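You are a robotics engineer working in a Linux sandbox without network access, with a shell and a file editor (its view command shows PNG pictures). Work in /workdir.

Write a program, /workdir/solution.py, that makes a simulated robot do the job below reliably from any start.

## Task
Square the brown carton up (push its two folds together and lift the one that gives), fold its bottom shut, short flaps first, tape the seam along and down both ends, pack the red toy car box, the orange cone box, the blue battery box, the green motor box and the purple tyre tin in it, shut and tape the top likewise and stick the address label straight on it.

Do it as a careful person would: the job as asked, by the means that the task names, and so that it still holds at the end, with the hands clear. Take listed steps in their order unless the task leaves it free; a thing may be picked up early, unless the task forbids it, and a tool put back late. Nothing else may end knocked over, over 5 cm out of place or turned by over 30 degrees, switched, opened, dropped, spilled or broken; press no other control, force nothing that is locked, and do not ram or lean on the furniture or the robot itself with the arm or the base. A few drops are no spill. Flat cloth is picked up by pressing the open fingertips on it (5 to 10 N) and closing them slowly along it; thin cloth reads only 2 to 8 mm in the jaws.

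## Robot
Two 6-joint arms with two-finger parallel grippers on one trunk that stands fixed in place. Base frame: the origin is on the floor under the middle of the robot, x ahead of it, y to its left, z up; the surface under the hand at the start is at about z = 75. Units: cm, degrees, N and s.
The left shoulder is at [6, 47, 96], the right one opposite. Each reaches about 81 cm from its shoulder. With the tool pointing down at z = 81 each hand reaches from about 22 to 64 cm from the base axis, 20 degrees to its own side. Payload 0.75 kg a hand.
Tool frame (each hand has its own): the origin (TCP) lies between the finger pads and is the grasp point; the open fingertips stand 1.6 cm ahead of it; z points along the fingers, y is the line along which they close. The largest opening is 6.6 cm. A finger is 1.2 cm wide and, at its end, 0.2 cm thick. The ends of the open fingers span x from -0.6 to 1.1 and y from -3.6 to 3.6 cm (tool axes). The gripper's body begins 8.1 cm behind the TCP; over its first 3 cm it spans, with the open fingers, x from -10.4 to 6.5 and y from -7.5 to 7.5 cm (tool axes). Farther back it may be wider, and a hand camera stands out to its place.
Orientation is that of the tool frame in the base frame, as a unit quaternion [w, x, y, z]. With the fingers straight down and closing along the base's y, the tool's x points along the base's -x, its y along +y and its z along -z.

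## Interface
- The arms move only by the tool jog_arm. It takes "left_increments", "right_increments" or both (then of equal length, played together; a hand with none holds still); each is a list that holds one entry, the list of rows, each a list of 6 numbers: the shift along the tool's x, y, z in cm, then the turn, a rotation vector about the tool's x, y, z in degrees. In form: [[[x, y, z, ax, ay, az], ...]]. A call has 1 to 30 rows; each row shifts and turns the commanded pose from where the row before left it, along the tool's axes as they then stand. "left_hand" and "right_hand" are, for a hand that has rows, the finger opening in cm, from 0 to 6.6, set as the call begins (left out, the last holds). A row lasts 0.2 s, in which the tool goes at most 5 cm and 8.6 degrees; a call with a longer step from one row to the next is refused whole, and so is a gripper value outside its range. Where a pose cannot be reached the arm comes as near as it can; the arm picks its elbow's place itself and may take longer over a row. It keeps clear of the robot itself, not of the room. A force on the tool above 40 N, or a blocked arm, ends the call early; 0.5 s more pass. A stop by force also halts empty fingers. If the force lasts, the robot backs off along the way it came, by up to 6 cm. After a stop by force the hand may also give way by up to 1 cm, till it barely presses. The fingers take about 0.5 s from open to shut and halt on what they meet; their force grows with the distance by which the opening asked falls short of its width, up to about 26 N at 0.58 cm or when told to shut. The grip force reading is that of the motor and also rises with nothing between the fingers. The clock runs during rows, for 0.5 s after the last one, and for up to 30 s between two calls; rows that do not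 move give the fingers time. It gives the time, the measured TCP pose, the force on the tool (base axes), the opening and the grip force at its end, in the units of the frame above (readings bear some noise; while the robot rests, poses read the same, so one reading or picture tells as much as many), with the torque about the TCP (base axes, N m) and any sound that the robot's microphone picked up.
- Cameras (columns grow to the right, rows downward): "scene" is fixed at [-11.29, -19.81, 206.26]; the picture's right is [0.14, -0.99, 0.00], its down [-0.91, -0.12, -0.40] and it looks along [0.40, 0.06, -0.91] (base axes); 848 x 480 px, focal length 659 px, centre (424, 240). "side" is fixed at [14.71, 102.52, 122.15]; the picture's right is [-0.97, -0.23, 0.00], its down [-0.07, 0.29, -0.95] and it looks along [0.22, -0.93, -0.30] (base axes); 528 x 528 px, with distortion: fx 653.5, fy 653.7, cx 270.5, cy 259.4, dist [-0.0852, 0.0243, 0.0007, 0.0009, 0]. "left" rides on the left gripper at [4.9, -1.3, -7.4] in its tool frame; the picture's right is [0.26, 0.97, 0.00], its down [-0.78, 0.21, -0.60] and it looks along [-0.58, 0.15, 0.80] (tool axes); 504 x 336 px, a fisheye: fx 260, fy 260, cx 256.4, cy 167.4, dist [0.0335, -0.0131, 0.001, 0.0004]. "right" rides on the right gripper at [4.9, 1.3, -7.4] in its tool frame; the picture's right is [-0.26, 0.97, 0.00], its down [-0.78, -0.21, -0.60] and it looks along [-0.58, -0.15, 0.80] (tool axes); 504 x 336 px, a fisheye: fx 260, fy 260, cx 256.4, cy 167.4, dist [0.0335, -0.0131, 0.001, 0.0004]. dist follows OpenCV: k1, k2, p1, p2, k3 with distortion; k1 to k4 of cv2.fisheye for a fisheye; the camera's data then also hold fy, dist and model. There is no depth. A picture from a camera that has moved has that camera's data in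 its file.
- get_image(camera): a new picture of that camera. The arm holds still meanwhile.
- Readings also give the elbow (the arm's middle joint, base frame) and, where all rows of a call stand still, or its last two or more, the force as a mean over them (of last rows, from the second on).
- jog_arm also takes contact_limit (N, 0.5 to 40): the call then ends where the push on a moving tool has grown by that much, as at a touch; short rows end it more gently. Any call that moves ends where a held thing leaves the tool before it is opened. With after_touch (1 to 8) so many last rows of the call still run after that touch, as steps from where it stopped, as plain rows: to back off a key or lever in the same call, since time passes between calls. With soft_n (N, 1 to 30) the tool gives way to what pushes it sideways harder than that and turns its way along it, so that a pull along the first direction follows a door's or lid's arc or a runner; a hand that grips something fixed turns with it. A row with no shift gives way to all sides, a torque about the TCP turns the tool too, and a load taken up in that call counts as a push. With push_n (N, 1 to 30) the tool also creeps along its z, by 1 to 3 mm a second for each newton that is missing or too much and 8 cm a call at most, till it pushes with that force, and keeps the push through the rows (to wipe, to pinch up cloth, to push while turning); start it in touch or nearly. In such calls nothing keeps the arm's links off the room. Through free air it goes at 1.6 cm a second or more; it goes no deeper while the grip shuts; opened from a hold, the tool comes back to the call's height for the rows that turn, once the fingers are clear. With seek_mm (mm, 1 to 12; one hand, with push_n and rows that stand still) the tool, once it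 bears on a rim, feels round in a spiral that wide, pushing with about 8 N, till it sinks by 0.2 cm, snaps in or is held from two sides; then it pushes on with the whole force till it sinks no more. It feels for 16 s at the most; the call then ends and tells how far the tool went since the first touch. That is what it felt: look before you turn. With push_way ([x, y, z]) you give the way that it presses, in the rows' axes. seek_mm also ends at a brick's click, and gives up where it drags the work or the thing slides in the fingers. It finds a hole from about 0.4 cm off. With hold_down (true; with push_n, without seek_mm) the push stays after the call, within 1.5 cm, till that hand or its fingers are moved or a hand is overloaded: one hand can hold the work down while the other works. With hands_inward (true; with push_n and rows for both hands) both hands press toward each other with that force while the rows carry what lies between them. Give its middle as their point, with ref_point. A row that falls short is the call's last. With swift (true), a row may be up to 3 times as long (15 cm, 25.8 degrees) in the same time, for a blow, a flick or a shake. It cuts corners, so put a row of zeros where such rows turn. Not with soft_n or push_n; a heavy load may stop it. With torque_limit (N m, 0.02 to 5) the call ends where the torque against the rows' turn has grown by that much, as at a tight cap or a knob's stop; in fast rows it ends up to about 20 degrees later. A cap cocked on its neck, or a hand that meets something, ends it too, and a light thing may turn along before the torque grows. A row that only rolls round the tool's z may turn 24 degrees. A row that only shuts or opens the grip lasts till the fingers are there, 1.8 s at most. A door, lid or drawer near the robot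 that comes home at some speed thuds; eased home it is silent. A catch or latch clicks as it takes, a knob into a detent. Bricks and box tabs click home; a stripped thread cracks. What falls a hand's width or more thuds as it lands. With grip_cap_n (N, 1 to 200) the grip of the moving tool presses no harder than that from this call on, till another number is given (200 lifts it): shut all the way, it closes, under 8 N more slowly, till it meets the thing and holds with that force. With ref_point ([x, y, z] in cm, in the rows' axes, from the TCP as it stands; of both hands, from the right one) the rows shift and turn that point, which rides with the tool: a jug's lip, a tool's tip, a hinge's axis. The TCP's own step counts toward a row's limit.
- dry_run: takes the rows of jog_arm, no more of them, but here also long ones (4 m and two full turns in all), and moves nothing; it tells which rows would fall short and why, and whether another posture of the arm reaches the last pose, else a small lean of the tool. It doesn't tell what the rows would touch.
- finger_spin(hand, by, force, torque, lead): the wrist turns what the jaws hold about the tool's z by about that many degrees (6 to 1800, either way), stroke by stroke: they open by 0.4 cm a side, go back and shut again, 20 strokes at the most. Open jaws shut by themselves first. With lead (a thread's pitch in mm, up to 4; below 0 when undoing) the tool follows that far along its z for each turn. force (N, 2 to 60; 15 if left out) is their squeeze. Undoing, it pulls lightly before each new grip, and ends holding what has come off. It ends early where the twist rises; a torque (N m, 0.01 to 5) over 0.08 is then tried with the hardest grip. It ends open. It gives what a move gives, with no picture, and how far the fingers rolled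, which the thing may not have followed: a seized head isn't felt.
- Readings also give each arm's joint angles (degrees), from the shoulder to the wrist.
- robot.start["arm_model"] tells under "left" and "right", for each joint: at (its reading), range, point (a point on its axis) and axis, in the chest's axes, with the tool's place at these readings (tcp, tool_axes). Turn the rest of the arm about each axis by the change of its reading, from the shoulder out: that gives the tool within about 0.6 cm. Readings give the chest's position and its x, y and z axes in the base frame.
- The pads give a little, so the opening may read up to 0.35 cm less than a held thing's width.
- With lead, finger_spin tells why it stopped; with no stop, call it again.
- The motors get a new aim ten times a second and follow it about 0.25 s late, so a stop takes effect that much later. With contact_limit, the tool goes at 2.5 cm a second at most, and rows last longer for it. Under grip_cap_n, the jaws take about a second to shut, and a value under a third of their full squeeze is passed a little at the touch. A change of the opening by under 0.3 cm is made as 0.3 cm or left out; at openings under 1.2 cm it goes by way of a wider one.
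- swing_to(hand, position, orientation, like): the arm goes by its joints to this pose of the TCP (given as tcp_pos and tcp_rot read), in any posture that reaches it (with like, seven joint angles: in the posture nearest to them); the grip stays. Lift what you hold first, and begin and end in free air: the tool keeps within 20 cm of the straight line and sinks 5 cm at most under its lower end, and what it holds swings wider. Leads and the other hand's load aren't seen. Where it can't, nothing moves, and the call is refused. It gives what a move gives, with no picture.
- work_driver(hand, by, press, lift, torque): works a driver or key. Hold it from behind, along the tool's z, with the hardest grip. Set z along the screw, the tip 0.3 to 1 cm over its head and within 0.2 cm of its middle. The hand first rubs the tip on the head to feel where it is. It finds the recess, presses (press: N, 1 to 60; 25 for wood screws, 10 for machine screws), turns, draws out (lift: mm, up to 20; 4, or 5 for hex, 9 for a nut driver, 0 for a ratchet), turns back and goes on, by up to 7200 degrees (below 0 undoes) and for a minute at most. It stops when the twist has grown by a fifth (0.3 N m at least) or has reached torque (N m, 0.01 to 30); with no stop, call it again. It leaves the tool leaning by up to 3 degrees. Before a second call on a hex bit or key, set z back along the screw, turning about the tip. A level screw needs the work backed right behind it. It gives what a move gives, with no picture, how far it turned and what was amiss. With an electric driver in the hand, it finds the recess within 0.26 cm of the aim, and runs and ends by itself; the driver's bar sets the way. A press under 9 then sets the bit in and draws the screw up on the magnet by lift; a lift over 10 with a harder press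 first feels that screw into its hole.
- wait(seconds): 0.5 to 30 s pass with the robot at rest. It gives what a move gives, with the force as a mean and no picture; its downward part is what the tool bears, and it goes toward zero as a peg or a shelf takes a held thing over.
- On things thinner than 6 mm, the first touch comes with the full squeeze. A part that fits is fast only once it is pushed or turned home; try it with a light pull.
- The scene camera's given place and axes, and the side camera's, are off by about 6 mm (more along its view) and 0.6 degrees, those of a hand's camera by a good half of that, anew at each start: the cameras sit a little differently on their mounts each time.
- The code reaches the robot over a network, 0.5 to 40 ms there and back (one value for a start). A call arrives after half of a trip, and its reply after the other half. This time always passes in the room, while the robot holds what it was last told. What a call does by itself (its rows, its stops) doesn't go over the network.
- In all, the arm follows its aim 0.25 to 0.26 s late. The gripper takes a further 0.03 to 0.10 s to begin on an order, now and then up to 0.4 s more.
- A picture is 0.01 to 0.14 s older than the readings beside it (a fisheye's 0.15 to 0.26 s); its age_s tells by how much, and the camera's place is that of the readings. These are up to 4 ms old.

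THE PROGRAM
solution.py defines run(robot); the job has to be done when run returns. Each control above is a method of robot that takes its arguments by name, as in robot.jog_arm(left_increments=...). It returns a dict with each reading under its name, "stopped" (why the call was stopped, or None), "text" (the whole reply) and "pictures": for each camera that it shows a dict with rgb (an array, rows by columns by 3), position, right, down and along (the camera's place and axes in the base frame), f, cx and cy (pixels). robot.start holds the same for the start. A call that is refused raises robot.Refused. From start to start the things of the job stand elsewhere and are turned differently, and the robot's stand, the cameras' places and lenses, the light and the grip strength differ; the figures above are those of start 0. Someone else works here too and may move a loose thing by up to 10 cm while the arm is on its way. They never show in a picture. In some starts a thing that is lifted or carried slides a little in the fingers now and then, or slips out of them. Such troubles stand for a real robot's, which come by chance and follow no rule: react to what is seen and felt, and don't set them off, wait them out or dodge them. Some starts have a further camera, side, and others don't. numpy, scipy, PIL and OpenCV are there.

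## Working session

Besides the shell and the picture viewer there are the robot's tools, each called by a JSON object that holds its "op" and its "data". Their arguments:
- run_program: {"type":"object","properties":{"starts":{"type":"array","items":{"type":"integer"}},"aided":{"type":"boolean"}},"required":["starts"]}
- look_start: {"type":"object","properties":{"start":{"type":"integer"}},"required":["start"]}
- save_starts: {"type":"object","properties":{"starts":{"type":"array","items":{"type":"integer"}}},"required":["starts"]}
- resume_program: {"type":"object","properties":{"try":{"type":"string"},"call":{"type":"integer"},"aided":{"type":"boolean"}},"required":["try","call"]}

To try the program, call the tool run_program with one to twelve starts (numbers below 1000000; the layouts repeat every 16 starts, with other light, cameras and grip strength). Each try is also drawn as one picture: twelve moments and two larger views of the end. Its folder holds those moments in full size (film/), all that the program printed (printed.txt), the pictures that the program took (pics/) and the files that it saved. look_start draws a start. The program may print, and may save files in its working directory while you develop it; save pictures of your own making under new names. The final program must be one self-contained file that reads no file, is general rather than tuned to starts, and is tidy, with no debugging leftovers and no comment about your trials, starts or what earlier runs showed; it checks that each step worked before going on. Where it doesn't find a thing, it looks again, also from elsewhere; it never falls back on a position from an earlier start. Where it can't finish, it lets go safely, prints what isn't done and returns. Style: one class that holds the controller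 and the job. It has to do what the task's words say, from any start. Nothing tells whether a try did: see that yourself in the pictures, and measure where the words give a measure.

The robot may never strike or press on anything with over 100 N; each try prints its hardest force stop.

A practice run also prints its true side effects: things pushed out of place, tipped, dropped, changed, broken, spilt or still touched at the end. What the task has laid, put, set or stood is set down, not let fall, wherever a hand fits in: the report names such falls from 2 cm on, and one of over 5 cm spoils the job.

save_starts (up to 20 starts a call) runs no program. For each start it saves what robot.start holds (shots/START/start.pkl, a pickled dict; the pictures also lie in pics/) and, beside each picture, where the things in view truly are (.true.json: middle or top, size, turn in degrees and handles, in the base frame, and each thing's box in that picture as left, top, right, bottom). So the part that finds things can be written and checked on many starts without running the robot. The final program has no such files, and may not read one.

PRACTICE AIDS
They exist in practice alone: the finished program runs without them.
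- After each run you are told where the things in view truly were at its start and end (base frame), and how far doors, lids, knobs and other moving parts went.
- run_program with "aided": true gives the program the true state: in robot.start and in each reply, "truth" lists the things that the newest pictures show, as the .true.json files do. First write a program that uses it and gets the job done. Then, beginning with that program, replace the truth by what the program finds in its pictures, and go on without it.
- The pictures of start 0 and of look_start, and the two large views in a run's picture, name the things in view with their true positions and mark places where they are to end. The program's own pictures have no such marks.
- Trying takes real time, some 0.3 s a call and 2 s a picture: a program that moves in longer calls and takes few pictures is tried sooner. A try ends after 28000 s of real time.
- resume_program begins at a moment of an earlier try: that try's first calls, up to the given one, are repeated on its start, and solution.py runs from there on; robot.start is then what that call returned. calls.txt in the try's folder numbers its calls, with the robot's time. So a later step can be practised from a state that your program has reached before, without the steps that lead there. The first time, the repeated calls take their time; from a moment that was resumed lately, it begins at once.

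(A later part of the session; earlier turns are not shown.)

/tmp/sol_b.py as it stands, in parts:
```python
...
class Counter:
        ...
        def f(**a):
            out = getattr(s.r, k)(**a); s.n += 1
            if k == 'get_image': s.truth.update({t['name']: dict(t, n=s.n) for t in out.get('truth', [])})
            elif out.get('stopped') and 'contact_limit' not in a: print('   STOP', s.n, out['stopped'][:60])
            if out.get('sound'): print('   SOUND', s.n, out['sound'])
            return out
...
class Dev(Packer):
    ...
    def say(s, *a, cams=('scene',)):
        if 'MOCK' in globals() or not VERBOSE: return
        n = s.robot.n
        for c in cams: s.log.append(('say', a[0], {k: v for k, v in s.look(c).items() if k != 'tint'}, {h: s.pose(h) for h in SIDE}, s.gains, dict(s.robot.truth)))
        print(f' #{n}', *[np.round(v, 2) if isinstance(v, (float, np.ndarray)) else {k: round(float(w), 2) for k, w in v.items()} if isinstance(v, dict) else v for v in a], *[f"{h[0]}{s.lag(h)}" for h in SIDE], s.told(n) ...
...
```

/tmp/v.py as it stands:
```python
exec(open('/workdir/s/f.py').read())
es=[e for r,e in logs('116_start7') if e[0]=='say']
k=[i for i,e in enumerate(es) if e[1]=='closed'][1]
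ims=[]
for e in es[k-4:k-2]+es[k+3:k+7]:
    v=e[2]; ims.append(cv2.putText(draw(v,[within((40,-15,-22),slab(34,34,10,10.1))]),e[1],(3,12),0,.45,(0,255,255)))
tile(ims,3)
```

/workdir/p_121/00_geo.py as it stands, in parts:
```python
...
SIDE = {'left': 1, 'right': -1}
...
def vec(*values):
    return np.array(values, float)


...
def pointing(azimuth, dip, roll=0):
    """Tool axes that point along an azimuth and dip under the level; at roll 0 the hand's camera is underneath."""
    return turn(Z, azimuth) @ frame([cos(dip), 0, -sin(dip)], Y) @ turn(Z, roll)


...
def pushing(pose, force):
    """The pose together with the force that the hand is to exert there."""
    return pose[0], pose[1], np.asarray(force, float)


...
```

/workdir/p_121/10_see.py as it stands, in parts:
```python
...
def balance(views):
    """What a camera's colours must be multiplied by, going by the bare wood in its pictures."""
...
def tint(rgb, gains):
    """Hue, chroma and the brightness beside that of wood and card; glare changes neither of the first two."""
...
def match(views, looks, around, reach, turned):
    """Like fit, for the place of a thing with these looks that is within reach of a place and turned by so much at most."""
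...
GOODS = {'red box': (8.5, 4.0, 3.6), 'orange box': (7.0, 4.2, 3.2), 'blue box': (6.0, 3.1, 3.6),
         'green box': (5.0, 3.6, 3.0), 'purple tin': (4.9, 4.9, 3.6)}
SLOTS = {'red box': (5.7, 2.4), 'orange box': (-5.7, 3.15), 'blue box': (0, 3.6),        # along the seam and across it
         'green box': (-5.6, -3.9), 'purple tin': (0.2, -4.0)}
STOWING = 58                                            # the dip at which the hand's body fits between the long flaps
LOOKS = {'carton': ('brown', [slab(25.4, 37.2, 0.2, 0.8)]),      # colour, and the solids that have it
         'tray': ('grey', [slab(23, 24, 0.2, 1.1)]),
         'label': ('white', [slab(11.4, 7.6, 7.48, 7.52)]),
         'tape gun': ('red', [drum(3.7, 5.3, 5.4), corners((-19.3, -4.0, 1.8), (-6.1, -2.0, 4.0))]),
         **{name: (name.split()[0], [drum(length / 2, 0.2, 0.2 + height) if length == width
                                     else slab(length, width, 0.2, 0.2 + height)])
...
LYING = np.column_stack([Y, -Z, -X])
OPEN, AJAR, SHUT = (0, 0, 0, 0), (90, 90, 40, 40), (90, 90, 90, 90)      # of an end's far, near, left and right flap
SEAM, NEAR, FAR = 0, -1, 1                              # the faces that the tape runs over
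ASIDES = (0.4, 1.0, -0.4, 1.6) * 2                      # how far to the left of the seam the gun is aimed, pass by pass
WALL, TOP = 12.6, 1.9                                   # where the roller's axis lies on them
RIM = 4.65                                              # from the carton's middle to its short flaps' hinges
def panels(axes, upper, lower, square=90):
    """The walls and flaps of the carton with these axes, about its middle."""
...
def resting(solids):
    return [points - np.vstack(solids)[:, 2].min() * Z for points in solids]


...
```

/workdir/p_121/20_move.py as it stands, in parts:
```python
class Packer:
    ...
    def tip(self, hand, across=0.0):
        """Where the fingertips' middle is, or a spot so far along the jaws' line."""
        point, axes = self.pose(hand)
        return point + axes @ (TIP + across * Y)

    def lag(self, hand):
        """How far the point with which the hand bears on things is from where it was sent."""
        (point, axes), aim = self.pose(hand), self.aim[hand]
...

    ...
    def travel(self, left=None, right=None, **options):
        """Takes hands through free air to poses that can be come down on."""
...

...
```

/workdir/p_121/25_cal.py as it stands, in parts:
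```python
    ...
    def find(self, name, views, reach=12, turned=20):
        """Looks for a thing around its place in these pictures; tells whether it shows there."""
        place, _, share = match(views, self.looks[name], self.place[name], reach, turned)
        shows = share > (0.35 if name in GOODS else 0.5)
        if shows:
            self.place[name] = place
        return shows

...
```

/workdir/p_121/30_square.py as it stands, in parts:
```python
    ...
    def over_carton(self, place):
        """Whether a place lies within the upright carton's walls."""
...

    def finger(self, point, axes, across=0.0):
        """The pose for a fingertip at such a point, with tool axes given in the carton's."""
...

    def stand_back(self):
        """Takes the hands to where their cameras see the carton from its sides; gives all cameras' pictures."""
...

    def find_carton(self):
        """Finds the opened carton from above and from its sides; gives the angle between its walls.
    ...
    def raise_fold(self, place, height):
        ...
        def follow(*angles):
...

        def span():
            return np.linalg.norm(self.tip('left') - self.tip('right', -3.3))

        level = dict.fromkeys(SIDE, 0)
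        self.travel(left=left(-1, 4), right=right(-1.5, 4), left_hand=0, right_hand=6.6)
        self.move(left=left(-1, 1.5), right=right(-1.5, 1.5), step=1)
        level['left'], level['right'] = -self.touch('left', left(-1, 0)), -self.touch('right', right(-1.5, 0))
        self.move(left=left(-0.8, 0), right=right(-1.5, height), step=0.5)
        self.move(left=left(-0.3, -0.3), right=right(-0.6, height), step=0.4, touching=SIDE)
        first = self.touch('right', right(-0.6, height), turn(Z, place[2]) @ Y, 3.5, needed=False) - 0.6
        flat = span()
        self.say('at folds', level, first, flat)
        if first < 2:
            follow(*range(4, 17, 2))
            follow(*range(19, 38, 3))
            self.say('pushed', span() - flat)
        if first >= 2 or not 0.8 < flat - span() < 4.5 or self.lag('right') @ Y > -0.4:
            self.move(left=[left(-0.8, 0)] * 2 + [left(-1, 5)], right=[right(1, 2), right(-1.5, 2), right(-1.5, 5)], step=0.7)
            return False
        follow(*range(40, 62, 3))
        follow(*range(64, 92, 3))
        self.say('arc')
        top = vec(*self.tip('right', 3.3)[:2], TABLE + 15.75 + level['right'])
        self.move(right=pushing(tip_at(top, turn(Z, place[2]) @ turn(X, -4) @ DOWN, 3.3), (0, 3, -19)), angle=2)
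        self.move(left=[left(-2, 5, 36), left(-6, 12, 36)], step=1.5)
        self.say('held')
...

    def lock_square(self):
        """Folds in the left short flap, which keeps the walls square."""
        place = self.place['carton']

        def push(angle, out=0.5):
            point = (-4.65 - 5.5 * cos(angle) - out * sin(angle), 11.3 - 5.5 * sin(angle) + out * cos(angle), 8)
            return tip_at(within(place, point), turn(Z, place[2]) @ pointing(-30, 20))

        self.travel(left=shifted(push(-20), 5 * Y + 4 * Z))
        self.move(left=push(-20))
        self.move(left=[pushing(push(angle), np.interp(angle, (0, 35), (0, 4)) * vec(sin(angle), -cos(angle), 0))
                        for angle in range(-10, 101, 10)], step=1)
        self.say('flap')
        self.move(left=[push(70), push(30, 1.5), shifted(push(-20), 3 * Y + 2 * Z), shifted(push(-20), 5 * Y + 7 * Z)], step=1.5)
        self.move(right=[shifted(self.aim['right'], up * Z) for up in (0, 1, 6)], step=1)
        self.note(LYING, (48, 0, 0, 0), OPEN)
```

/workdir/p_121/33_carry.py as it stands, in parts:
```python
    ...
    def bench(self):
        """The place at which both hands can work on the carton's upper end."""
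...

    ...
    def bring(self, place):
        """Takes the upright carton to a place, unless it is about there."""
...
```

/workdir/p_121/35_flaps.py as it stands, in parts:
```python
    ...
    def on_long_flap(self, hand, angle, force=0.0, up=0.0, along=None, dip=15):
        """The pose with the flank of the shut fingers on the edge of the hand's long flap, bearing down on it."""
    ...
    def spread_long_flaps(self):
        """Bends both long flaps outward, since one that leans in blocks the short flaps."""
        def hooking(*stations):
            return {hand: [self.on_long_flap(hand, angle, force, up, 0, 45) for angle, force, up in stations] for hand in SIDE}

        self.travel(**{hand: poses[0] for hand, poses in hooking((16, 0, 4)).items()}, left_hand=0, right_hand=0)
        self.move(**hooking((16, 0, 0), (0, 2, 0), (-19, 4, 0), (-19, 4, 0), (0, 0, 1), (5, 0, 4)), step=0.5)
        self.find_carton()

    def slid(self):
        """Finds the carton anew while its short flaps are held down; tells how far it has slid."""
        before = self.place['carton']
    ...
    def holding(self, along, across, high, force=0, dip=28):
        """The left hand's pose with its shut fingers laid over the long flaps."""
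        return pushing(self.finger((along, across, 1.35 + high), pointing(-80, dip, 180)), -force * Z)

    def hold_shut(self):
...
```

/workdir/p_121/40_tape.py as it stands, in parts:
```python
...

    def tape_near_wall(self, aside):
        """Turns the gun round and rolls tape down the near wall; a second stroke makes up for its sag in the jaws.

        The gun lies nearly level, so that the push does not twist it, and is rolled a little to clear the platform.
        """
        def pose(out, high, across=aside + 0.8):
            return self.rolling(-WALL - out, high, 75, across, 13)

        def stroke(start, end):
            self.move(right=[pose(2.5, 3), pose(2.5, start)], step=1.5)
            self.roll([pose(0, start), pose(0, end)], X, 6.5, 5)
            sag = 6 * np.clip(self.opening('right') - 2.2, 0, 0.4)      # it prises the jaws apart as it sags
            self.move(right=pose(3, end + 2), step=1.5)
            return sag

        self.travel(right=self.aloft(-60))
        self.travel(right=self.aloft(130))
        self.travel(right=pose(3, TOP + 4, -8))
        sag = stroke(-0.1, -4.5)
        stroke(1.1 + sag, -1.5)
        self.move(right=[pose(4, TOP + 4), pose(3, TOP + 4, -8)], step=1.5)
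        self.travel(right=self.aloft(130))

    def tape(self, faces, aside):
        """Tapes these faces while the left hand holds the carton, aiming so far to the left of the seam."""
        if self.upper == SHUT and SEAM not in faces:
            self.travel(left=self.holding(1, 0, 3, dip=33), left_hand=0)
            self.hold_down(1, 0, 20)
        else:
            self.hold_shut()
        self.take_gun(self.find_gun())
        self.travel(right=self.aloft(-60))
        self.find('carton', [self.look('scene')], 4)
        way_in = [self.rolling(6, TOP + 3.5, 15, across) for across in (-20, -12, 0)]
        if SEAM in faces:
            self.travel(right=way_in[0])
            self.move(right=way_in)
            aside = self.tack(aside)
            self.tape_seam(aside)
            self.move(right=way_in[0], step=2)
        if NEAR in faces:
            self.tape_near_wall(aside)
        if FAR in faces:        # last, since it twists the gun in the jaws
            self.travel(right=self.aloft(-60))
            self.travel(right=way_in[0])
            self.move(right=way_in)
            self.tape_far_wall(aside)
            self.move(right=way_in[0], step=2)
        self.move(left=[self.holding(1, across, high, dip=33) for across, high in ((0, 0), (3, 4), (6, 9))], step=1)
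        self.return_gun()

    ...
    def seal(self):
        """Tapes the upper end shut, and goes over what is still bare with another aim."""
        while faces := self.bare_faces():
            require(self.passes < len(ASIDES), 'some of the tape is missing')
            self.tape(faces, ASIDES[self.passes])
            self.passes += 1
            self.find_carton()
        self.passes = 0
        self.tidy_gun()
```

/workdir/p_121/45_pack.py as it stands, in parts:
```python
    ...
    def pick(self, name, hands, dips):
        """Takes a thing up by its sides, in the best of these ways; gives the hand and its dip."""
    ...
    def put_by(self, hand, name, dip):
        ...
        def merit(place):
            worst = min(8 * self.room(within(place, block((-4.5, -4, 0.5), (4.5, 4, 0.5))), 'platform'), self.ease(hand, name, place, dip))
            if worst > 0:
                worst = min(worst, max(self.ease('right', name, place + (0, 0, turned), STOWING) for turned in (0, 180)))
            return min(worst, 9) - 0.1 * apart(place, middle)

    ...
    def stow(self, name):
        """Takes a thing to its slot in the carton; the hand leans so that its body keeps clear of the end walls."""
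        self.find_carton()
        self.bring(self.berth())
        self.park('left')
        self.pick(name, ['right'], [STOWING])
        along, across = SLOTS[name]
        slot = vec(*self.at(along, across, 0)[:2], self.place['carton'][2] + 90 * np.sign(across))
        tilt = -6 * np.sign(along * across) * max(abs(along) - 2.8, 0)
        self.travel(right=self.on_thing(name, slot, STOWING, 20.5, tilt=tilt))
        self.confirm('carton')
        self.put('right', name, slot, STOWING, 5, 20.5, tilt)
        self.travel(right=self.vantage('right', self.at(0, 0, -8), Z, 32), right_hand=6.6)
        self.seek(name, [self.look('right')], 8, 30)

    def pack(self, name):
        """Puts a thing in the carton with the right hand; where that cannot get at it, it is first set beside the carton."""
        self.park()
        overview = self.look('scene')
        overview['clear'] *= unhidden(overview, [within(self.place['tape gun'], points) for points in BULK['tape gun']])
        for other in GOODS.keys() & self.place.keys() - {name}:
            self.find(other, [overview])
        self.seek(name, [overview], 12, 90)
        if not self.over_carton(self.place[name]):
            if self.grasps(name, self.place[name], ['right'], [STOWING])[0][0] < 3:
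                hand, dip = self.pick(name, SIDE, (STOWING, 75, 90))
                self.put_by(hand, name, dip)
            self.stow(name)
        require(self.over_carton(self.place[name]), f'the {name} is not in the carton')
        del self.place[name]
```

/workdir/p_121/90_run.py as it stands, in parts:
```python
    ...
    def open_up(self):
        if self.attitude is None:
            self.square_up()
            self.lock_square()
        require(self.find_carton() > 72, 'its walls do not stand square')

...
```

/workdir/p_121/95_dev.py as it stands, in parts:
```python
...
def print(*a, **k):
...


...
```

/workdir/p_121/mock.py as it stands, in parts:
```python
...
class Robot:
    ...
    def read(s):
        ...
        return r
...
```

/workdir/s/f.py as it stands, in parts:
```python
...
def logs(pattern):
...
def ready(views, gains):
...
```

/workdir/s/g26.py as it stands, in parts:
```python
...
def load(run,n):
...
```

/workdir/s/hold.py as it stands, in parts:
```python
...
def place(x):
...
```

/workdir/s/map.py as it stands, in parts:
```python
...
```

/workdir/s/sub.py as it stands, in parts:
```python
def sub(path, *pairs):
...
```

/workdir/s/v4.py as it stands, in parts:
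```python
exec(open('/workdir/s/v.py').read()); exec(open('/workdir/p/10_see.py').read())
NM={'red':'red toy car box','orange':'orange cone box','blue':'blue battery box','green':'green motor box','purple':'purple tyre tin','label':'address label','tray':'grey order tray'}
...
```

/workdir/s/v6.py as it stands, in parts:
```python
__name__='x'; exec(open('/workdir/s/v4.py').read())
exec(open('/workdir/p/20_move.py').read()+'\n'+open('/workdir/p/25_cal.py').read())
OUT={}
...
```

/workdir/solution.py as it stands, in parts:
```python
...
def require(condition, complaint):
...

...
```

```bash
cd /workdir; cat p/mock.py p/mockpatch.py p/b; ls -t s | head -12; ls -t runs | head -14; grep -h "at folds\|pushed" runs/1[01]*/log.txt | tail -24 | cut -c1-170
```

```text
"""mock.py [-v] [starts]: ideal kinematics, no world; per stage: least joint leeway, arm gap, room to things"""
import pickle, sys, os, collections
from scipy.spatial import cKDTree
import numpy as np
class Robot:
    def __init__(s, start, g):
        s.g = g; s.Refused = OSError; s.st = start; s.start = pickle.load(open(f'/workdir/shots/{start % 16}/start.pkl', 'rb')); s.t = 0; s.stage = ''
        s.q = {h: np.delete(g['vec'](*s.start[h + '_joint angles']), 2) for h in g['SIDE']}
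        s.c = {h: g['forward'](h, s.q[h] + g['lead'](h, s.q[h], 0)) for h in s.q}; s.o = {h: 6.6 for h in s.q}; s.w = {h: 0 for h in s.q}
        s.worst = collections.defaultdict(lambda: dict(lim=(99,), arms=(99,), room=(99,), speed=(99,)))
    def prepare(s, d):
        s.d = d; d.place.update(pickle.load(open('/workdir/s/places.pkl', 'rb'))[s.st % 16]); s.stage = 'park'; d.park()
    def read(s):
        r = dict(t=s.t, stopped=None, text='')
        for h in s.q: r.update({h + '_force': [0, 0, 0], h + '_torque': [0, 0, 0], h + '_opening': s.o[h], h + '_finger_force': 0, h + '_joint angles': np.insert(s.q[h], 2, 0)})
        return r
    def note(s, k, v, *a):
        if v < s.worst[s.stage][k][0]: s.worst[s.stage][k] = (round(float(v), 1), *a)
    def pts(s, h):
        pose, J, _ = s.g['links'](h, s.q[h]); return np.vstack([s.g['hand_points'](pose, s.o[h]), s.d.load[h] @ pose[1].T + pose[0]]), np.vstack([np.linspace(J[1], J[2], 12), np.linspace(J[2], J[3], 12)])
    def jog_arm(s, **k):
        g = s.g; n = max(len(k.get(h + '_increments', [[]])[0]) for h in s.q); assert 1 <= n <= 30
        for h in s.q: s.o[h] = k.get(h + '_hand', s.o[h])
        ln = next(f.f_lineno for f in iter(lambda f=[sys._getframe()]: f.__setitem__(0, f[0].f_back) or f[0], None) if f.f_code.co_name not in ('f', 'send', 'go', 'move', 'travel', 'grip', 'touch', 'put', 'park', 'stand_back', '_touch', '<lambda>'))
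        for i in range(n if k.get('contact_limit', 99) > 20 else (n + 1) // 2):
            for h in s.q:
                if h + '_increments' not in k: continue
                r = np.array(k[h + '_increments'][0][i]); assert np.linalg.norm(r[:3]) <= 5 and np.linalg.norm(r[3:]) <= 8.6
                p, R = s.c[h]; s.c[h] = (p + R @ r[:3], R @ g['spin'](r[3:])); q = g['inverse'](h, s.c[h])
                if q is None: s.note('lim', -99, h[0], ln); continue
                q0 = s.q[h]; s.w[h] = np.clip(s.w[h] + (q - g['lead'](h, q, s.w[h]) - s.q[h]) / .1, -1, 1); s.q[h] = q - g['lead'](h, q, s.w[h])
                qq = q.copy(); qq[4] = abs(q[4]); m = np.minimum(qq - g['LIMITS'][0], g['LIMITS'][1] - qq); s.note('lim', m.min(), h[0], int(m.argmin()), ln); s.note('speed', -np.abs(s.q[h] - q0).max(), h[0], ln)
                if i % 2 == 0 or i == n - 1:
                    P, A = s.pts(h); P = P[np.linalg.norm(P - s.c[h][0], axis=1) > 5.5]
                    ign = ['carton'] + getattr(s.d, 'handled', []); v = min(s.d.room(P, *ign), P[:, 2].min() - 75, s.d.room(A[6:], *ign) - 3)
                    if v < s.worst[s.stage]['room'][0]: s.note('room', v, h[0], ln, min([(P[:, 2].min() - 75, 'top')] + [(min(s.d.room(P, *(set(s.d.place) - {n})), s.d.room(A[6:], *(set(s.d.place) - {n})) - 3), n[:4]) for n in s.d.place if n not in ign])[1])
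            if i % 2 == 0 or i == n - 1:
                a, b = [s.pts(h) for h in s.q]
                s.note('arms', min(cKDTree(a[0]).query(b[0])[0].min(), cKDTree(a[0]).query(b[1])[0].min() - 3.5, cKDTree(b[0]).query(a[1])[0].min() - 3.5), ln)
        s.t += .2 * n + .5; r = s.read(); r['stopped'] = 'touch' if k.get('contact_limit', 99) < 20 else None; return r
    def swing_to(s, hand, position, orientation, like):
        g = s.g; s.q[hand] = np.delete(like, 2); s.c[hand] = (np.array(position), g['Rotation'].from_quat(np.roll(orientation, -1)).as_matrix()); return s.read()
    def get_image(s, camera): return dict(pictures={camera: dict(s.start['pictures'][camera], rgb=np.zeros((8, 8, 3)))})
    def wait(s, seconds): s.t += seconds; return s.read()
def one(st):
    g = {'MOCK': 1}; exec(compile(open('/workdir/solution.py').read(), 'solution', 'exec'), g); exec(open('/workdir/p/mockpatch.py').read(), g)
    g['print'] = lambda *a, **k: print(st, *a, flush=True); r = Robot(st, g); g['run'](r); return dict(r.worst), r.t
if __name__ == '__main__':
    from multiprocessing import Pool
    os.chdir('/tmp'); sts = list(map(int, sys.argv[1:] or range(16))); R = Pool(2).map(one, sts)
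    for stage in list(dict.fromkeys(k for w, _ in R for k in w))[-int(os.environ.get('N', 0)):]:
        print(f'{stage:14s}', *[f"{k}={min((w[stage][k], st) for (w, _), st in zip(R, sts) if stage in w)}".replace("'", '').replace(' ', '') for k in ('lim', 'arms', 'room', 'speed')])
    print('time', round(max(t for _, t in R)))
import sys
def _touch(s, hand, pose, way=-Z, most=3, needed=True, firm=.5):
    s.move(**{hand: pose if firm == .5 else shifted(pose, (most - 1.4) * way)}); return 0 if needed is False or most < 4 else 1.5
Packer.touch = _touch
_mr = Packer.make_room
def _make_room(s):
    def find(name, *a, **k):
        b = sys._getframe(1).f_locals.get('best')
        if name == 'carton' and b is not None: s.place[name] = b
    s.seek = find; _mr(s); del s.seek
Packer.make_room = _make_room
_lag = Packer.lag
def _lag2(s, hand):
    n = sys._getframe(1).f_code.co_name
    if n == 'tip_forward': return vec(0, .6 * SIDE[hand], 0) * (sys._getframe(1).f_locals['gap'] < -.5)
    return vec(0, -1, 0) if n == 'raise_fold' else vec(0, 0, 0) if n in ('roll', 'crease') else _lag(s, hand)
Packer.lag = _lag2
_tip = Packer.tip
def _tip2(s, hand, across=0.0):
    p = _tip(s, hand, across)
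    return p - 2 * Y if sys._getframe(1).f_code.co_name == 'span' and hand == 'right' and p[2] > 80 else p
Packer.tip = _tip2
Packer.find_carton = lambda s: (s.stand_back(), 90, setattr(s, "former", None))[1]
Packer.confirm = lambda s, n: 0
Packer.shows_tape = lambda s, *a: True
fit = lambda views, colour, model, guess, steps: (guess, 1, 1)
_pick = Packer.pick
def _pick2(s, name, *a):
    s.handled = list(GOODS) + ['tray']; return _pick(s, name, *a)
Packer.pick = _pick2
def _opening(s, hand):
    n = sys._getframe(1).f_code.co_name
    return .25 if n == 'carry' else 3.5 if n in ('holds', 'put') else 2.2 if n in ('take_gun', 'send', 'hang_and_lay') else s.last[hand + '_opening']
Packer.opening = _opening
def _on(s):
    s.park(); s.n_on = getattr(s, 'n_on', 0) + 1; return None if s.n_on == 1 else vec(*s.at(0, 2.5, 0)[:2], s.place['carton'][2])
Packer.label_on_carton = _on
#!/bin/bash
# b [STEP] : build the dev solution
cd /workdir; cat p/[0-9][0-9]_*.py > solution.py; echo "VERBOSE = ${V:-1}" >> solution.py
[ -n "$1" ] && echo "STEP = $1" >> solution.py
python -m pyflakes solution.py 2>/dev/null | grep -v "STEP"; true
g28.py
g27.py
g26.py
g25.py
g24.py
g23.py
g22.py
g21.py
g20.py
g19.py
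g18.py
g17.py
121_start327
121_start333
121_start330
121_start323
121_start328
121_start321
121_start326
121_start320
121_start335
121_start325
121_start332
121_start322
120_start179
120_start181
 #64 pushed -1.79 l[0.7 0.9 0.3] r[ 1.  -1.4  0.6]  
 #66 at folds {'left': 0.03, 'right': 0.01} 2.9 35.14 l[ 0.1 -0.2  0.3] r[ 0.4 -0.1  0.4]  
 #81 at folds {'left': -0.02, 'right': -0.0} 0.65 37.49 l[0.5 0.1 0.4] r[ 0.6 -0.5  0.2]  
 #83 pushed -1.7 l[0.8 0.8 0.3] r[ 1.3 -1.6  0.6]  
 #62 at folds {'left': -0.02, 'right': -0.04} 0.66 37.37 l[0.1 0.  0.3] r[ 0.4 -0.5  0.1]  
 #64 pushed -1.87 l[0.7 0.8 0.3] r[ 1.  -1.4  0.7]  
 #62 at folds {'left': -0.05, 'right': -0.04} 0.68 37.51 l[0.1 0.2 0.2] r[ 0.4 -0.5  0. ]  
 #64 pushed -1.76 l[0.9 0.9 0.2] r[ 0.9 -1.5  0.5]  
 #63 at folds {'left': -0.02, 'right': -0.18} 0.46 37.63 l[0.2 0.1 0.3] r[ 0.5 -0.7  0.1]  
 #65 pushed -1.74 l[0.5 0.8 0.3] r[ 1.1 -1.6  0.8]  
 #62 at folds {'left': -0.03, 'right': 0.05} 0.57 37.5 l[0.1 0.1 0.3] r[ 0.4 -0.6 -0. ]  
 #64 pushed -1.85 l[0.4 0.7 0.3] r[ 0.9 -1.5  0.6]  
 #54 at folds {'left': 0.24, 'right': 0.02} 0.64 37.49 l[0.4 0.1 0.4] r[ 0.3 -0.6 -0. ]  
 #56 pushed -1.79 l[0.4 0.8 0.4] r[ 0.9 -1.7  0.4]  
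 #64 at folds {'left': -0.16, 'right': 0.07} 0.88 37.17 l[0.2 0.  0.4] r[ 0.5 -0.7  0. ]  
 #66 pushed -1.64 l[0.6 0.7 0.3] r[ 0.7 -1.6  0.5]  
 #62 at folds {'left': -0.02, 'right': 0.07} 0.58 37.51 l[0.1 0.1 0.3] r[ 0.4 -0.6  0.2]  
 #64 pushed -4.43 l[-0.  -0.3  0.3] r[0.3 0.  0.3]  
 #87 at folds {'left': 0.03, 'right': 0.13} 0.58 37.5 l[0.2 0.1 0.3] r[ 0.7 -0.6  0.2]  
 #89 pushed -1.84 l[0.8 0.8 0.3] r[ 0.9 -1.4  0.7]  
 #68 at folds {'left': -0.02, 'right': 0.01} 0.92 37.2 l[0.3 0.1 0.4] r[ 0.4 -0.7  0.2]  
 #70 pushed -1.84 l[0.8 0.8 0.4] r[ 0.7 -1.5  0.5]  
 #63 at folds {'left': -0.26, 'right': 0.05} 0.69 37.37 l[0.1 0.  0.2] r[ 0.4 -0.5  0.2]  
 #65 pushed -1.79 l[0.9 0.9 0.3] r[ 0.8 -1.3  0.6]  
```

```bash
cd /workdir; for f in $(ls -t s/*.py | head -3); do echo "## $f"; cat $f | head -40; done
```

```text
## s/g28.py
exec(open('/workdir/s/f.py').read())
import collections
S=collections.defaultdict(list)
for run,e in logs('119*'):
    if e[0] in GOODS and len(e[3])==1 and e[3][0]['name']=='right':
        v=[dict(p,tint=tint(p['rgb'],e[4][p['name']])) for p in e[3]]
        S[e[0]].append(round(float(agreement(v,e[2][0],[within(e[1],p) for p in e[2][1]])[1]),2))
for k in S: print(k,sorted(S[k]))
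## s/g27.py
exec(open('/workdir/s/g26.py').read().split("if __name__")[0])
import glob
rows=[]
for run in ('121_start333','121_start327'):
    ims=[]
    for f in sorted(glob.glob(f'/workdir/runs/{run}/pics/*_right.png'),key=lambda f:int(f.split('/')[-1].split('_')[0])):
        n=f.split('/')[-1][:-4]; j=json.load(open(f[:-3]+'json')); p=np.array(j['position']); a=np.array(j['along'])
        if int(n.split('_')[0])>150 and abs(a[0])>0.45 and p[2]<116 and p[1]>-32 and a[2]>-0.8:
            im=cv2.resize(cv2.imread(f)[30:250,110:400],None,fx=0.55,fy=0.55); cv2.putText(im,n[:-6],(2,12),0,0.45,(0,255,255),1); ims.append(im)
    while len(ims)%10: ims.append(ims[0]*0)
    rows+=[np.hstack(ims[i:i+10]) for i in range(0,len(ims),10)]
cv2.imwrite('/workdir/v/a.png',np.vstack(rows))
## s/g26.py
import cv2,json,numpy as np
g={}; exec(open('/workdir/final_121.py').read(),g); globals().update({k:v for k,v in g.items() if not k.startswith('__')})
def load(run,n):
    j=json.load(open(f'/workdir/runs/{run}/pics/{n}.json')); j['rgb']=cv2.imread(f'/workdir/runs/{run}/pics/{n}.png')[...,::-1].copy(); return j
if __name__=='__main__':
  run='121_start325'
  import glob
  print({k:v for k,v in load(run,'464_right').items() if k!='rgb'})
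  def prep(j):
    j['position']=np.array(j['position']); j['axes']=np.column_stack([j['right'],j['down'],j['along']]); j['clear']=1; return j
  cal=[prep(load(run,f[-13:-4])) for f in sorted(glob.glob(f'/workdir/runs/{run}/pics/*_right.png'))[1:7]]
  gains=balance(cal); print(gains)
  ims=[]
  for n in ('464_right','469_right','479_right'):
    j=prep(load(run,n)); j['tint']=tint(j['rgb'],gains); L=likeness(j,'blue')
    at=pixel(j,vec(38.7,-22.6,79)).astype(int); print(n,at)
    sl=np.s_[at[1]-6:at[1]+6,at[0]-6:at[0]+6]
    print(np.median(j['rgb'][sl].reshape(-1,3),0),[np.percentile(t[sl],(10,50,90)).round(2) for t in j['tint']])
    ims.append(np.vstack([np.clip(j['rgb']*1.5,0,255).astype('uint8'),cv2.cvtColor(((L+1)*127).astype('uint8'),cv2.COLOR_GRAY2RGB)]))
  cv2.imwrite('/workdir/v/a.png',np.hstack(ims)[...,::-1])
```

```bash
cd /workdir; cat > s/e122.py <<'EOF'
exec(open('s/sub.py').read())
sub('30_square.py',
("""        def span():
            return np.linalg.norm(self.tip('left') - self.tip('right', -3.3))
""","""        def span():
            return np.linalg.norm(self.tip('left') - self.tip('right', -3.3))

        def squeezed():
            \"\"\"Whether both folds push the fingers back, which they do not once a finger has ridden up or slipped under.\"\"\"
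            return self.lag('left')[1] > 0.3 and self.lag('left')[2] < 0.9 and self.lag('right')[1] < -0.4
"""),
("""        if first < 2:
            follow(*range(4, 17, 2))
            follow(*range(19, 38, 3))
            self.say('pushed', span() - flat)
        if first >= 2 or not 0.8 < flat - span() < 4.5 or self.lag('right') @ Y > -0.4:
""","""        gives = first < 2 and level['left'] < 0.55
        for angles in (range(4, 17, 2), range(19, 38, 3)):
            if gives:
                follow(*angles)
                self.say('pushed', span() - flat)
                gives = squeezed()
        if not (gives and 0.8 < flat - span() < 4.5):
"""))
sub('25_cal.py',
("""        shows = share > (0.35 if name in GOODS else 0.5)
""","""        shaded = name in GOODS and self.lower == SHUT and self.over_carton(place)
        shows = share > (0.12 if shaded else 0.35 if name in GOODS else 0.5)
"""))
sub('35_flaps.py',
("""            self.find_carton()
        self.travel(right=self.on_long_flap('right', 0, up=3), right_hand=0)
""","""            self.find_carton()
        self.bring(self.bench())
        self.travel(right=self.on_long_flap('right', 0, up=3), right_hand=0)
"""),
("""        return pushing(self.finger((along, across, 1.35 + high), pointing(-80, dip, 180)), -force * Z)
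""","""        azimuth = max(-80, -92 - self.place['carton'][2])       # the wrist turns no farther
        return pushing(self.finger((along, across, 1.35 + high), pointing(azimuth, dip, 180)), -force * Z)
"""))
sub('10_see.py',
("""SLOTS = {'red box': (5.7, 2.4), 'orange box': (-5.7, 3.15), 'blue box': (0, 3.6),        # along the seam and across it
         'green box': (-5.6, -3.9), 'purple tin': (0.2, -4.0)}
STOWING = 58                                            # the dip at which the hand's body fits between the long flaps
""","""SLOTS = {'red box': (5.7, 2.4), 'orange box': (-5.7, 3.15), 'blue box': (0, 3.6),        # along the seam and across it
         'green box': (-5.6, -3.9), 'purple tin': (0.2, -4.0)}
STOWING = {name: 61 if across > 0 else 58               # the dip at which the hand's body fits between the long flaps
           for name, (_, across) in SLOTS.items()}
"""),
("""ASIDES = (0.4, 1.0, -0.4, 1.6) * 2                      # how far to the left of the seam the gun is aimed, pass by pass
""","""AIMS = ((0.4, 0), (1.0, 0.7), (-0.4, 0.7), (1.6, 0),    # how far to the left of the seam the gun is aimed, pass by pass,
        (0.4, 1.2), (1.0, 0), (-0.4, 0), (1.6, 0.7))    # and how much lower on the near wall
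"""))
sub('45_pack.py',
("place + (0, 0, turned), STOWING) for turned in (0, 180)))","place + (0, 0, turned), STOWING[name])\n                                       for turned in (0, 180)))"),
("""        self.pick(name, ['right'], [STOWING])
""","""        _, dip = self.pick(name, ['right'], [STOWING[name]])
"""),
("slot, STOWING, 20.5, tilt=tilt","slot, dip, 20.5, tilt=tilt"),
("slot, STOWING, 5, 20.5","slot, dip, 5, 20.5"),
("['right'], [STOWING])[0][0]","['right'], [STOWING[name]])[0][0]"),
("(STOWING, 75, 90)","(STOWING[name], 75, 90)"))
sub('40_tape.py',
("def tape_near_wall(self, aside):","def tape_near_wall(self, aside, lower):"),
("75, across, 13)","75, across, 13 + 3 * lower)"),
("stroke(-0.1, -4.5)","stroke(-0.1 - lower, -4.5 - lower)"),
("def tape(self, faces, aside):","def tape(self, faces, aside, lower):"),
("holds the carton, aiming so far to the left of the seam.","holds the carton, with this aim."),
("self.tape_near_wall(aside)","self.tape_near_wall(aside, lower)"),
("len(ASIDES)","len(AIMS)"),
("ASIDES[self.passes]","*AIMS[self.passes]"))
sub('mockpatch.py',
("return vec(0, -1, 0) if n == 'raise_fold'","return vec(0, SIDE[hand], 0) if n == 'squeezed'"))
EOF
python s/e122.py; grep -n "STOWING\|ASIDES" p/*.py; cat s/f.py; 
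cat > s/g29.py <<'EOF'
exec(open('/workdir/s/g26.py').read().split("if __name__")[0])
import glob
run='121_start325'
def prep(j):
    j['position']=np.array(j['position']); j['axes']=np.column_stack([j['right'],j['down'],j['along']]); j['clear']=1; return j
cal=[prep(load(run,f[-13:-4])) for f in sorted(glob.glob(f'/workdir/runs/{run}/pics/*_right.png'))[1:7]]
gains=balance(cal); print(gains)
for n in ('464_right','469_right','479_right'):
    j=prep(load(run,n)); j['tint']=tint(j['rgb'],gains)
    print(n, match([j], LOOKS['blue box'], vec(38.7,-22.6,90), 8, 30), match([j], LOOKS['green box'], vec(38.7,-22.6,90), 8, 30))
EOF
python s/g29.py
```

```text
p/10_see.py:169:STOWING = {name: 61 if across > 0 else 58               # the dip at which the hand's body fits between the long flaps
p/45_pack.py:75:                worst = min(worst, max(self.ease('right', name, place + (0, 0, turned), STOWING[name])
p/45_pack.py:92:        _, dip = self.pick(name, ['right'], [STOWING[name]])
p/45_pack.py:111:            if self.grasps(name, self.place[name], ['right'], [STOWING[name]])[0][0] < 3:
p/45_pack.py:112:                hand, dip = self.pick(name, SIDE, (STOWING[name], 75, 90))
import pickle, time
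exec(open('/workdir/s/map.py').read())
exec(open('/workdir/s/v.py').read().split("def bright")[1].join(["def bright", ""]).split("TOP =")[0])
def logs(pattern):
    for f in sorted(glob.glob(f'/workdir/runs/{pattern}/finds.pkl')):
        for e in pickle.load(open(f, 'rb')): yield f.split('/')[-2], e
def ready(views, gains):
    for v in views: v['tint'] = tint(v['rgb'], gains[v['name']])
    return views
def draw(seen, solids, colour=None, pad=25):
    im = bright(seen['rgb']) if colour is None else np.dstack([((likeness(seen, colour) + 1) * 127).astype('uint8')] * 3)
    P = pixel(seen, np.vstack(solids)); lo = np.maximum(P.min(0) - pad, 0).astype(int); hi = np.minimum(P.max(0) + pad, im.shape[1::-1]).astype(int)
    k = 330 / max(hi - lo); im = cv2.resize(np.ascontiguousarray(im[lo[1]:hi[1], lo[0]:hi[0]]), None, fx=k, fy=k, interpolation=cv2.INTER_CUBIC)
    for s in solids:
        if len(s) == 4: s = np.vstack([np.linspace(s[i], s[j], 8) for i, j in ((0, 1), (1, 3), (3, 2), (2, 0))]); p = pixel(seen, s)
        else: p = cv2.convexHull(pixel(seen, s).astype('float32'))[:, 0]
        cv2.polylines(im, [np.round(((p - lo + .5) * k - .5) * 8).astype('int32')], True, (0, 255, 255), 1, cv2.LINE_AA, 3)
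    return im
[1.01540282 1.         1.02669432]
464_right (array([ 38.59934141, -21.401903  ,  89.46328685]), np.float32(-6.9645042), np.float32(0.22915924)) (array([ 38.3460132 , -21.61150682,  68.03859233]), np.float32(-17.545929), 0)
469_right (array([ 38.24997456, -22.58632183,  99.45387601]), np.float32(-6.292284), np.float32(0.24633533)) (array([ 38.38910751, -21.87411265, 119.05298354]), np.float32(-17.170443), 0)
479_right (array([ 34.29240419, -33.68706742, 101.40919927]), np.float32(-24.057192), 0) (array([ 42.24122141, -32.06195956, 114.8030167 ]), np.float32(-23.024405), 0)
```

```bash
cd /workdir; cat > s/g30.py <<'EOF'
exec(open('/workdir/s/f.py').read())
seen=set(); t=time.time()
for run,e in logs('12[0]*'):
    if e[0]=='carton' and len(e[3])==3 and run not in seen and len(seen)<6:
        seen.add(run); v=ready(e[3],e[4])
        a=match(v,e[2],e[1],18,30); b=match(v,LOOKS['carton'],e[1],18,30)
        print(run, np.round(a[0],1), round(float(a[1])), round(float(a[2]),2), '| flat', np.round(b[0],1), round(float(b[1])), round(float(b[2]),2), round(time.time()-t))
EOF
timeout 100 python s/g30.py &
cat > s/g31.py <<'EOF'
exec(open('/workdir/s/g26.py').read().split("if __name__")[0])
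import glob
run='121_start322'
names=[f.split('/')[-1][:-4] for f in sorted(glob.glob(f'/workdir/runs/{run}/pics/*.png'))]; print(names)
def prep(j):
    j['position']=np.array(j['position']); j['axes']=np.column_stack([j['right'],j['down'],j['along']]); j['clear']=1; return j
G={c:balance([prep(load(run,n)) for n in [m for m in names if m.endswith(c)][1:6]]) for c in ('scene','left','right')}
i=next(i for i,n in enumerate(names) if i>20 and n.endswith('left'))
V=[]
for n in names[i-1:i+2]:
    j=prep(load(run,n)); j['tint']=tint(j['rgb'],G[n.split('_')[1]]); V.append(j); print(n)
print(match(V,('brown',resting(panels(LYING,(48,0,0,0),OPEN))),vec(45,-8,0),18,30), match(V,LOOKS['carton'],vec(45,-8,0),18,30))
EOF
timeout 100 python s/g31.py; wait
```

```text
['000_left', '000_right', '000_scene', '000_side', '002_scene', '003_scene', '007_left', '011_left', '015_left', '019_left', '023_left', '028_right', '032_right', '036_right', '040_right', '044_right', '048_right', '052_scene', '054_scene', '056_right', '064_scene', '066_right', '099_scene', '101_left', '103_right', '107_scene', '121_scene', '123_scene', '125_left', '127_right', '131_scene', '142_scene', '144_scene', '146_left', '148_right', '151_scene', '164_scene', '166_scene', '168_left', '170_right', '173_scene', '186_scene', '188_scene', '190_left', '192_right', '195_scene']
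099_scene
101_left
103_right
(array([41.8379331 ,  2.63437938, 82.10860063]), np.float32(882.44745), np.float32(0.8196263)) (array([43.68953613,  2.61278428, -3.80618261]), np.float32(1727.1285), np.float32(0.9537825))
120_start162 [43.  -2.2 -1.3] 1812 0.97 | flat [ 48.9  -2.6 -89.9] 1398 0.95 1
120_start165 [ 43.9 -12.5  -2.8] 1759 0.98 | flat [ 43.1 -10.7 -92. ] 1167 0.8 3
120_start169 [42.5 -7.6  0.9] 1766 0.97 | flat [ 40.7  -6.2 -89.3] 1156 0.77 4
120_start172 [49.1 -9.3 -4.4] 1800 0.99 | flat [ 47.9  -8.4 -94.2] 1134 0.79 6
120_start176 [ 43.6 -17.1  -3.5] 1895 0.99 | flat [ 43.4 -24.1  -3.5] 1056 0.98 7
120_start179 [42.5 -6.1  0.4] 1862 0.98 | flat [ 48.5  -6.6 -88.4] 1303 0.87 9
```

```bash
cd /workdir; p/b; printf 'TRIES = 3\nLAST = 2\n' >> solution.py; tail -4 solution.py; grep -n "TRIES" p/*.py | head
```

```text
        if 'MOCK' not in globals(): pickle.dump(d.log, open('finds.pkl', 'wb'))
VERBOSE = 1
TRIES = 3
LAST = 2
p/00_geo.py:13:TRIES = 5                                               # of each step
p/90_run.py:55:        for again in range(TRIES):
```

```bash
cd /workdir; cat > s/e122b.py <<'EOF'
exec(open('s/sub.py').read())
sub('30_square.py',
("""    def lock_square(self):
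""","""    def lies_flat(self):
        \"\"\"Whether the carton that should now stand open looks more like a flat one; if so, it is taken to be flat.\"\"\"
        views = self.stand_back()
        flat, opened = [match(views, looks, self.place['carton'], 18, 30) for looks in (LOOKS['carton'], self.looks['carton'])]
        if flat[1] > opened[1]:
            self.place['carton'], self.looks['carton'], self.attitude = flat[0], LOOKS['carton'], None
        return self.attitude is None

    def lock_square(self):
"""))
sub('90_run.py',
("""        require(self.find_carton() > 72""","""        require(not self.lies_flat(), 'the carton still lies flat')
        require(self.find_carton() > 72"""))
open('p/mockpatch.py','a').write("Packer.lies_flat = lambda s: False\n")
EOF
python s/e122b.py; p/b; printf 'TRIES = 3\nLAST = 2\n' >> solution.py
```

```text
(no output)
```

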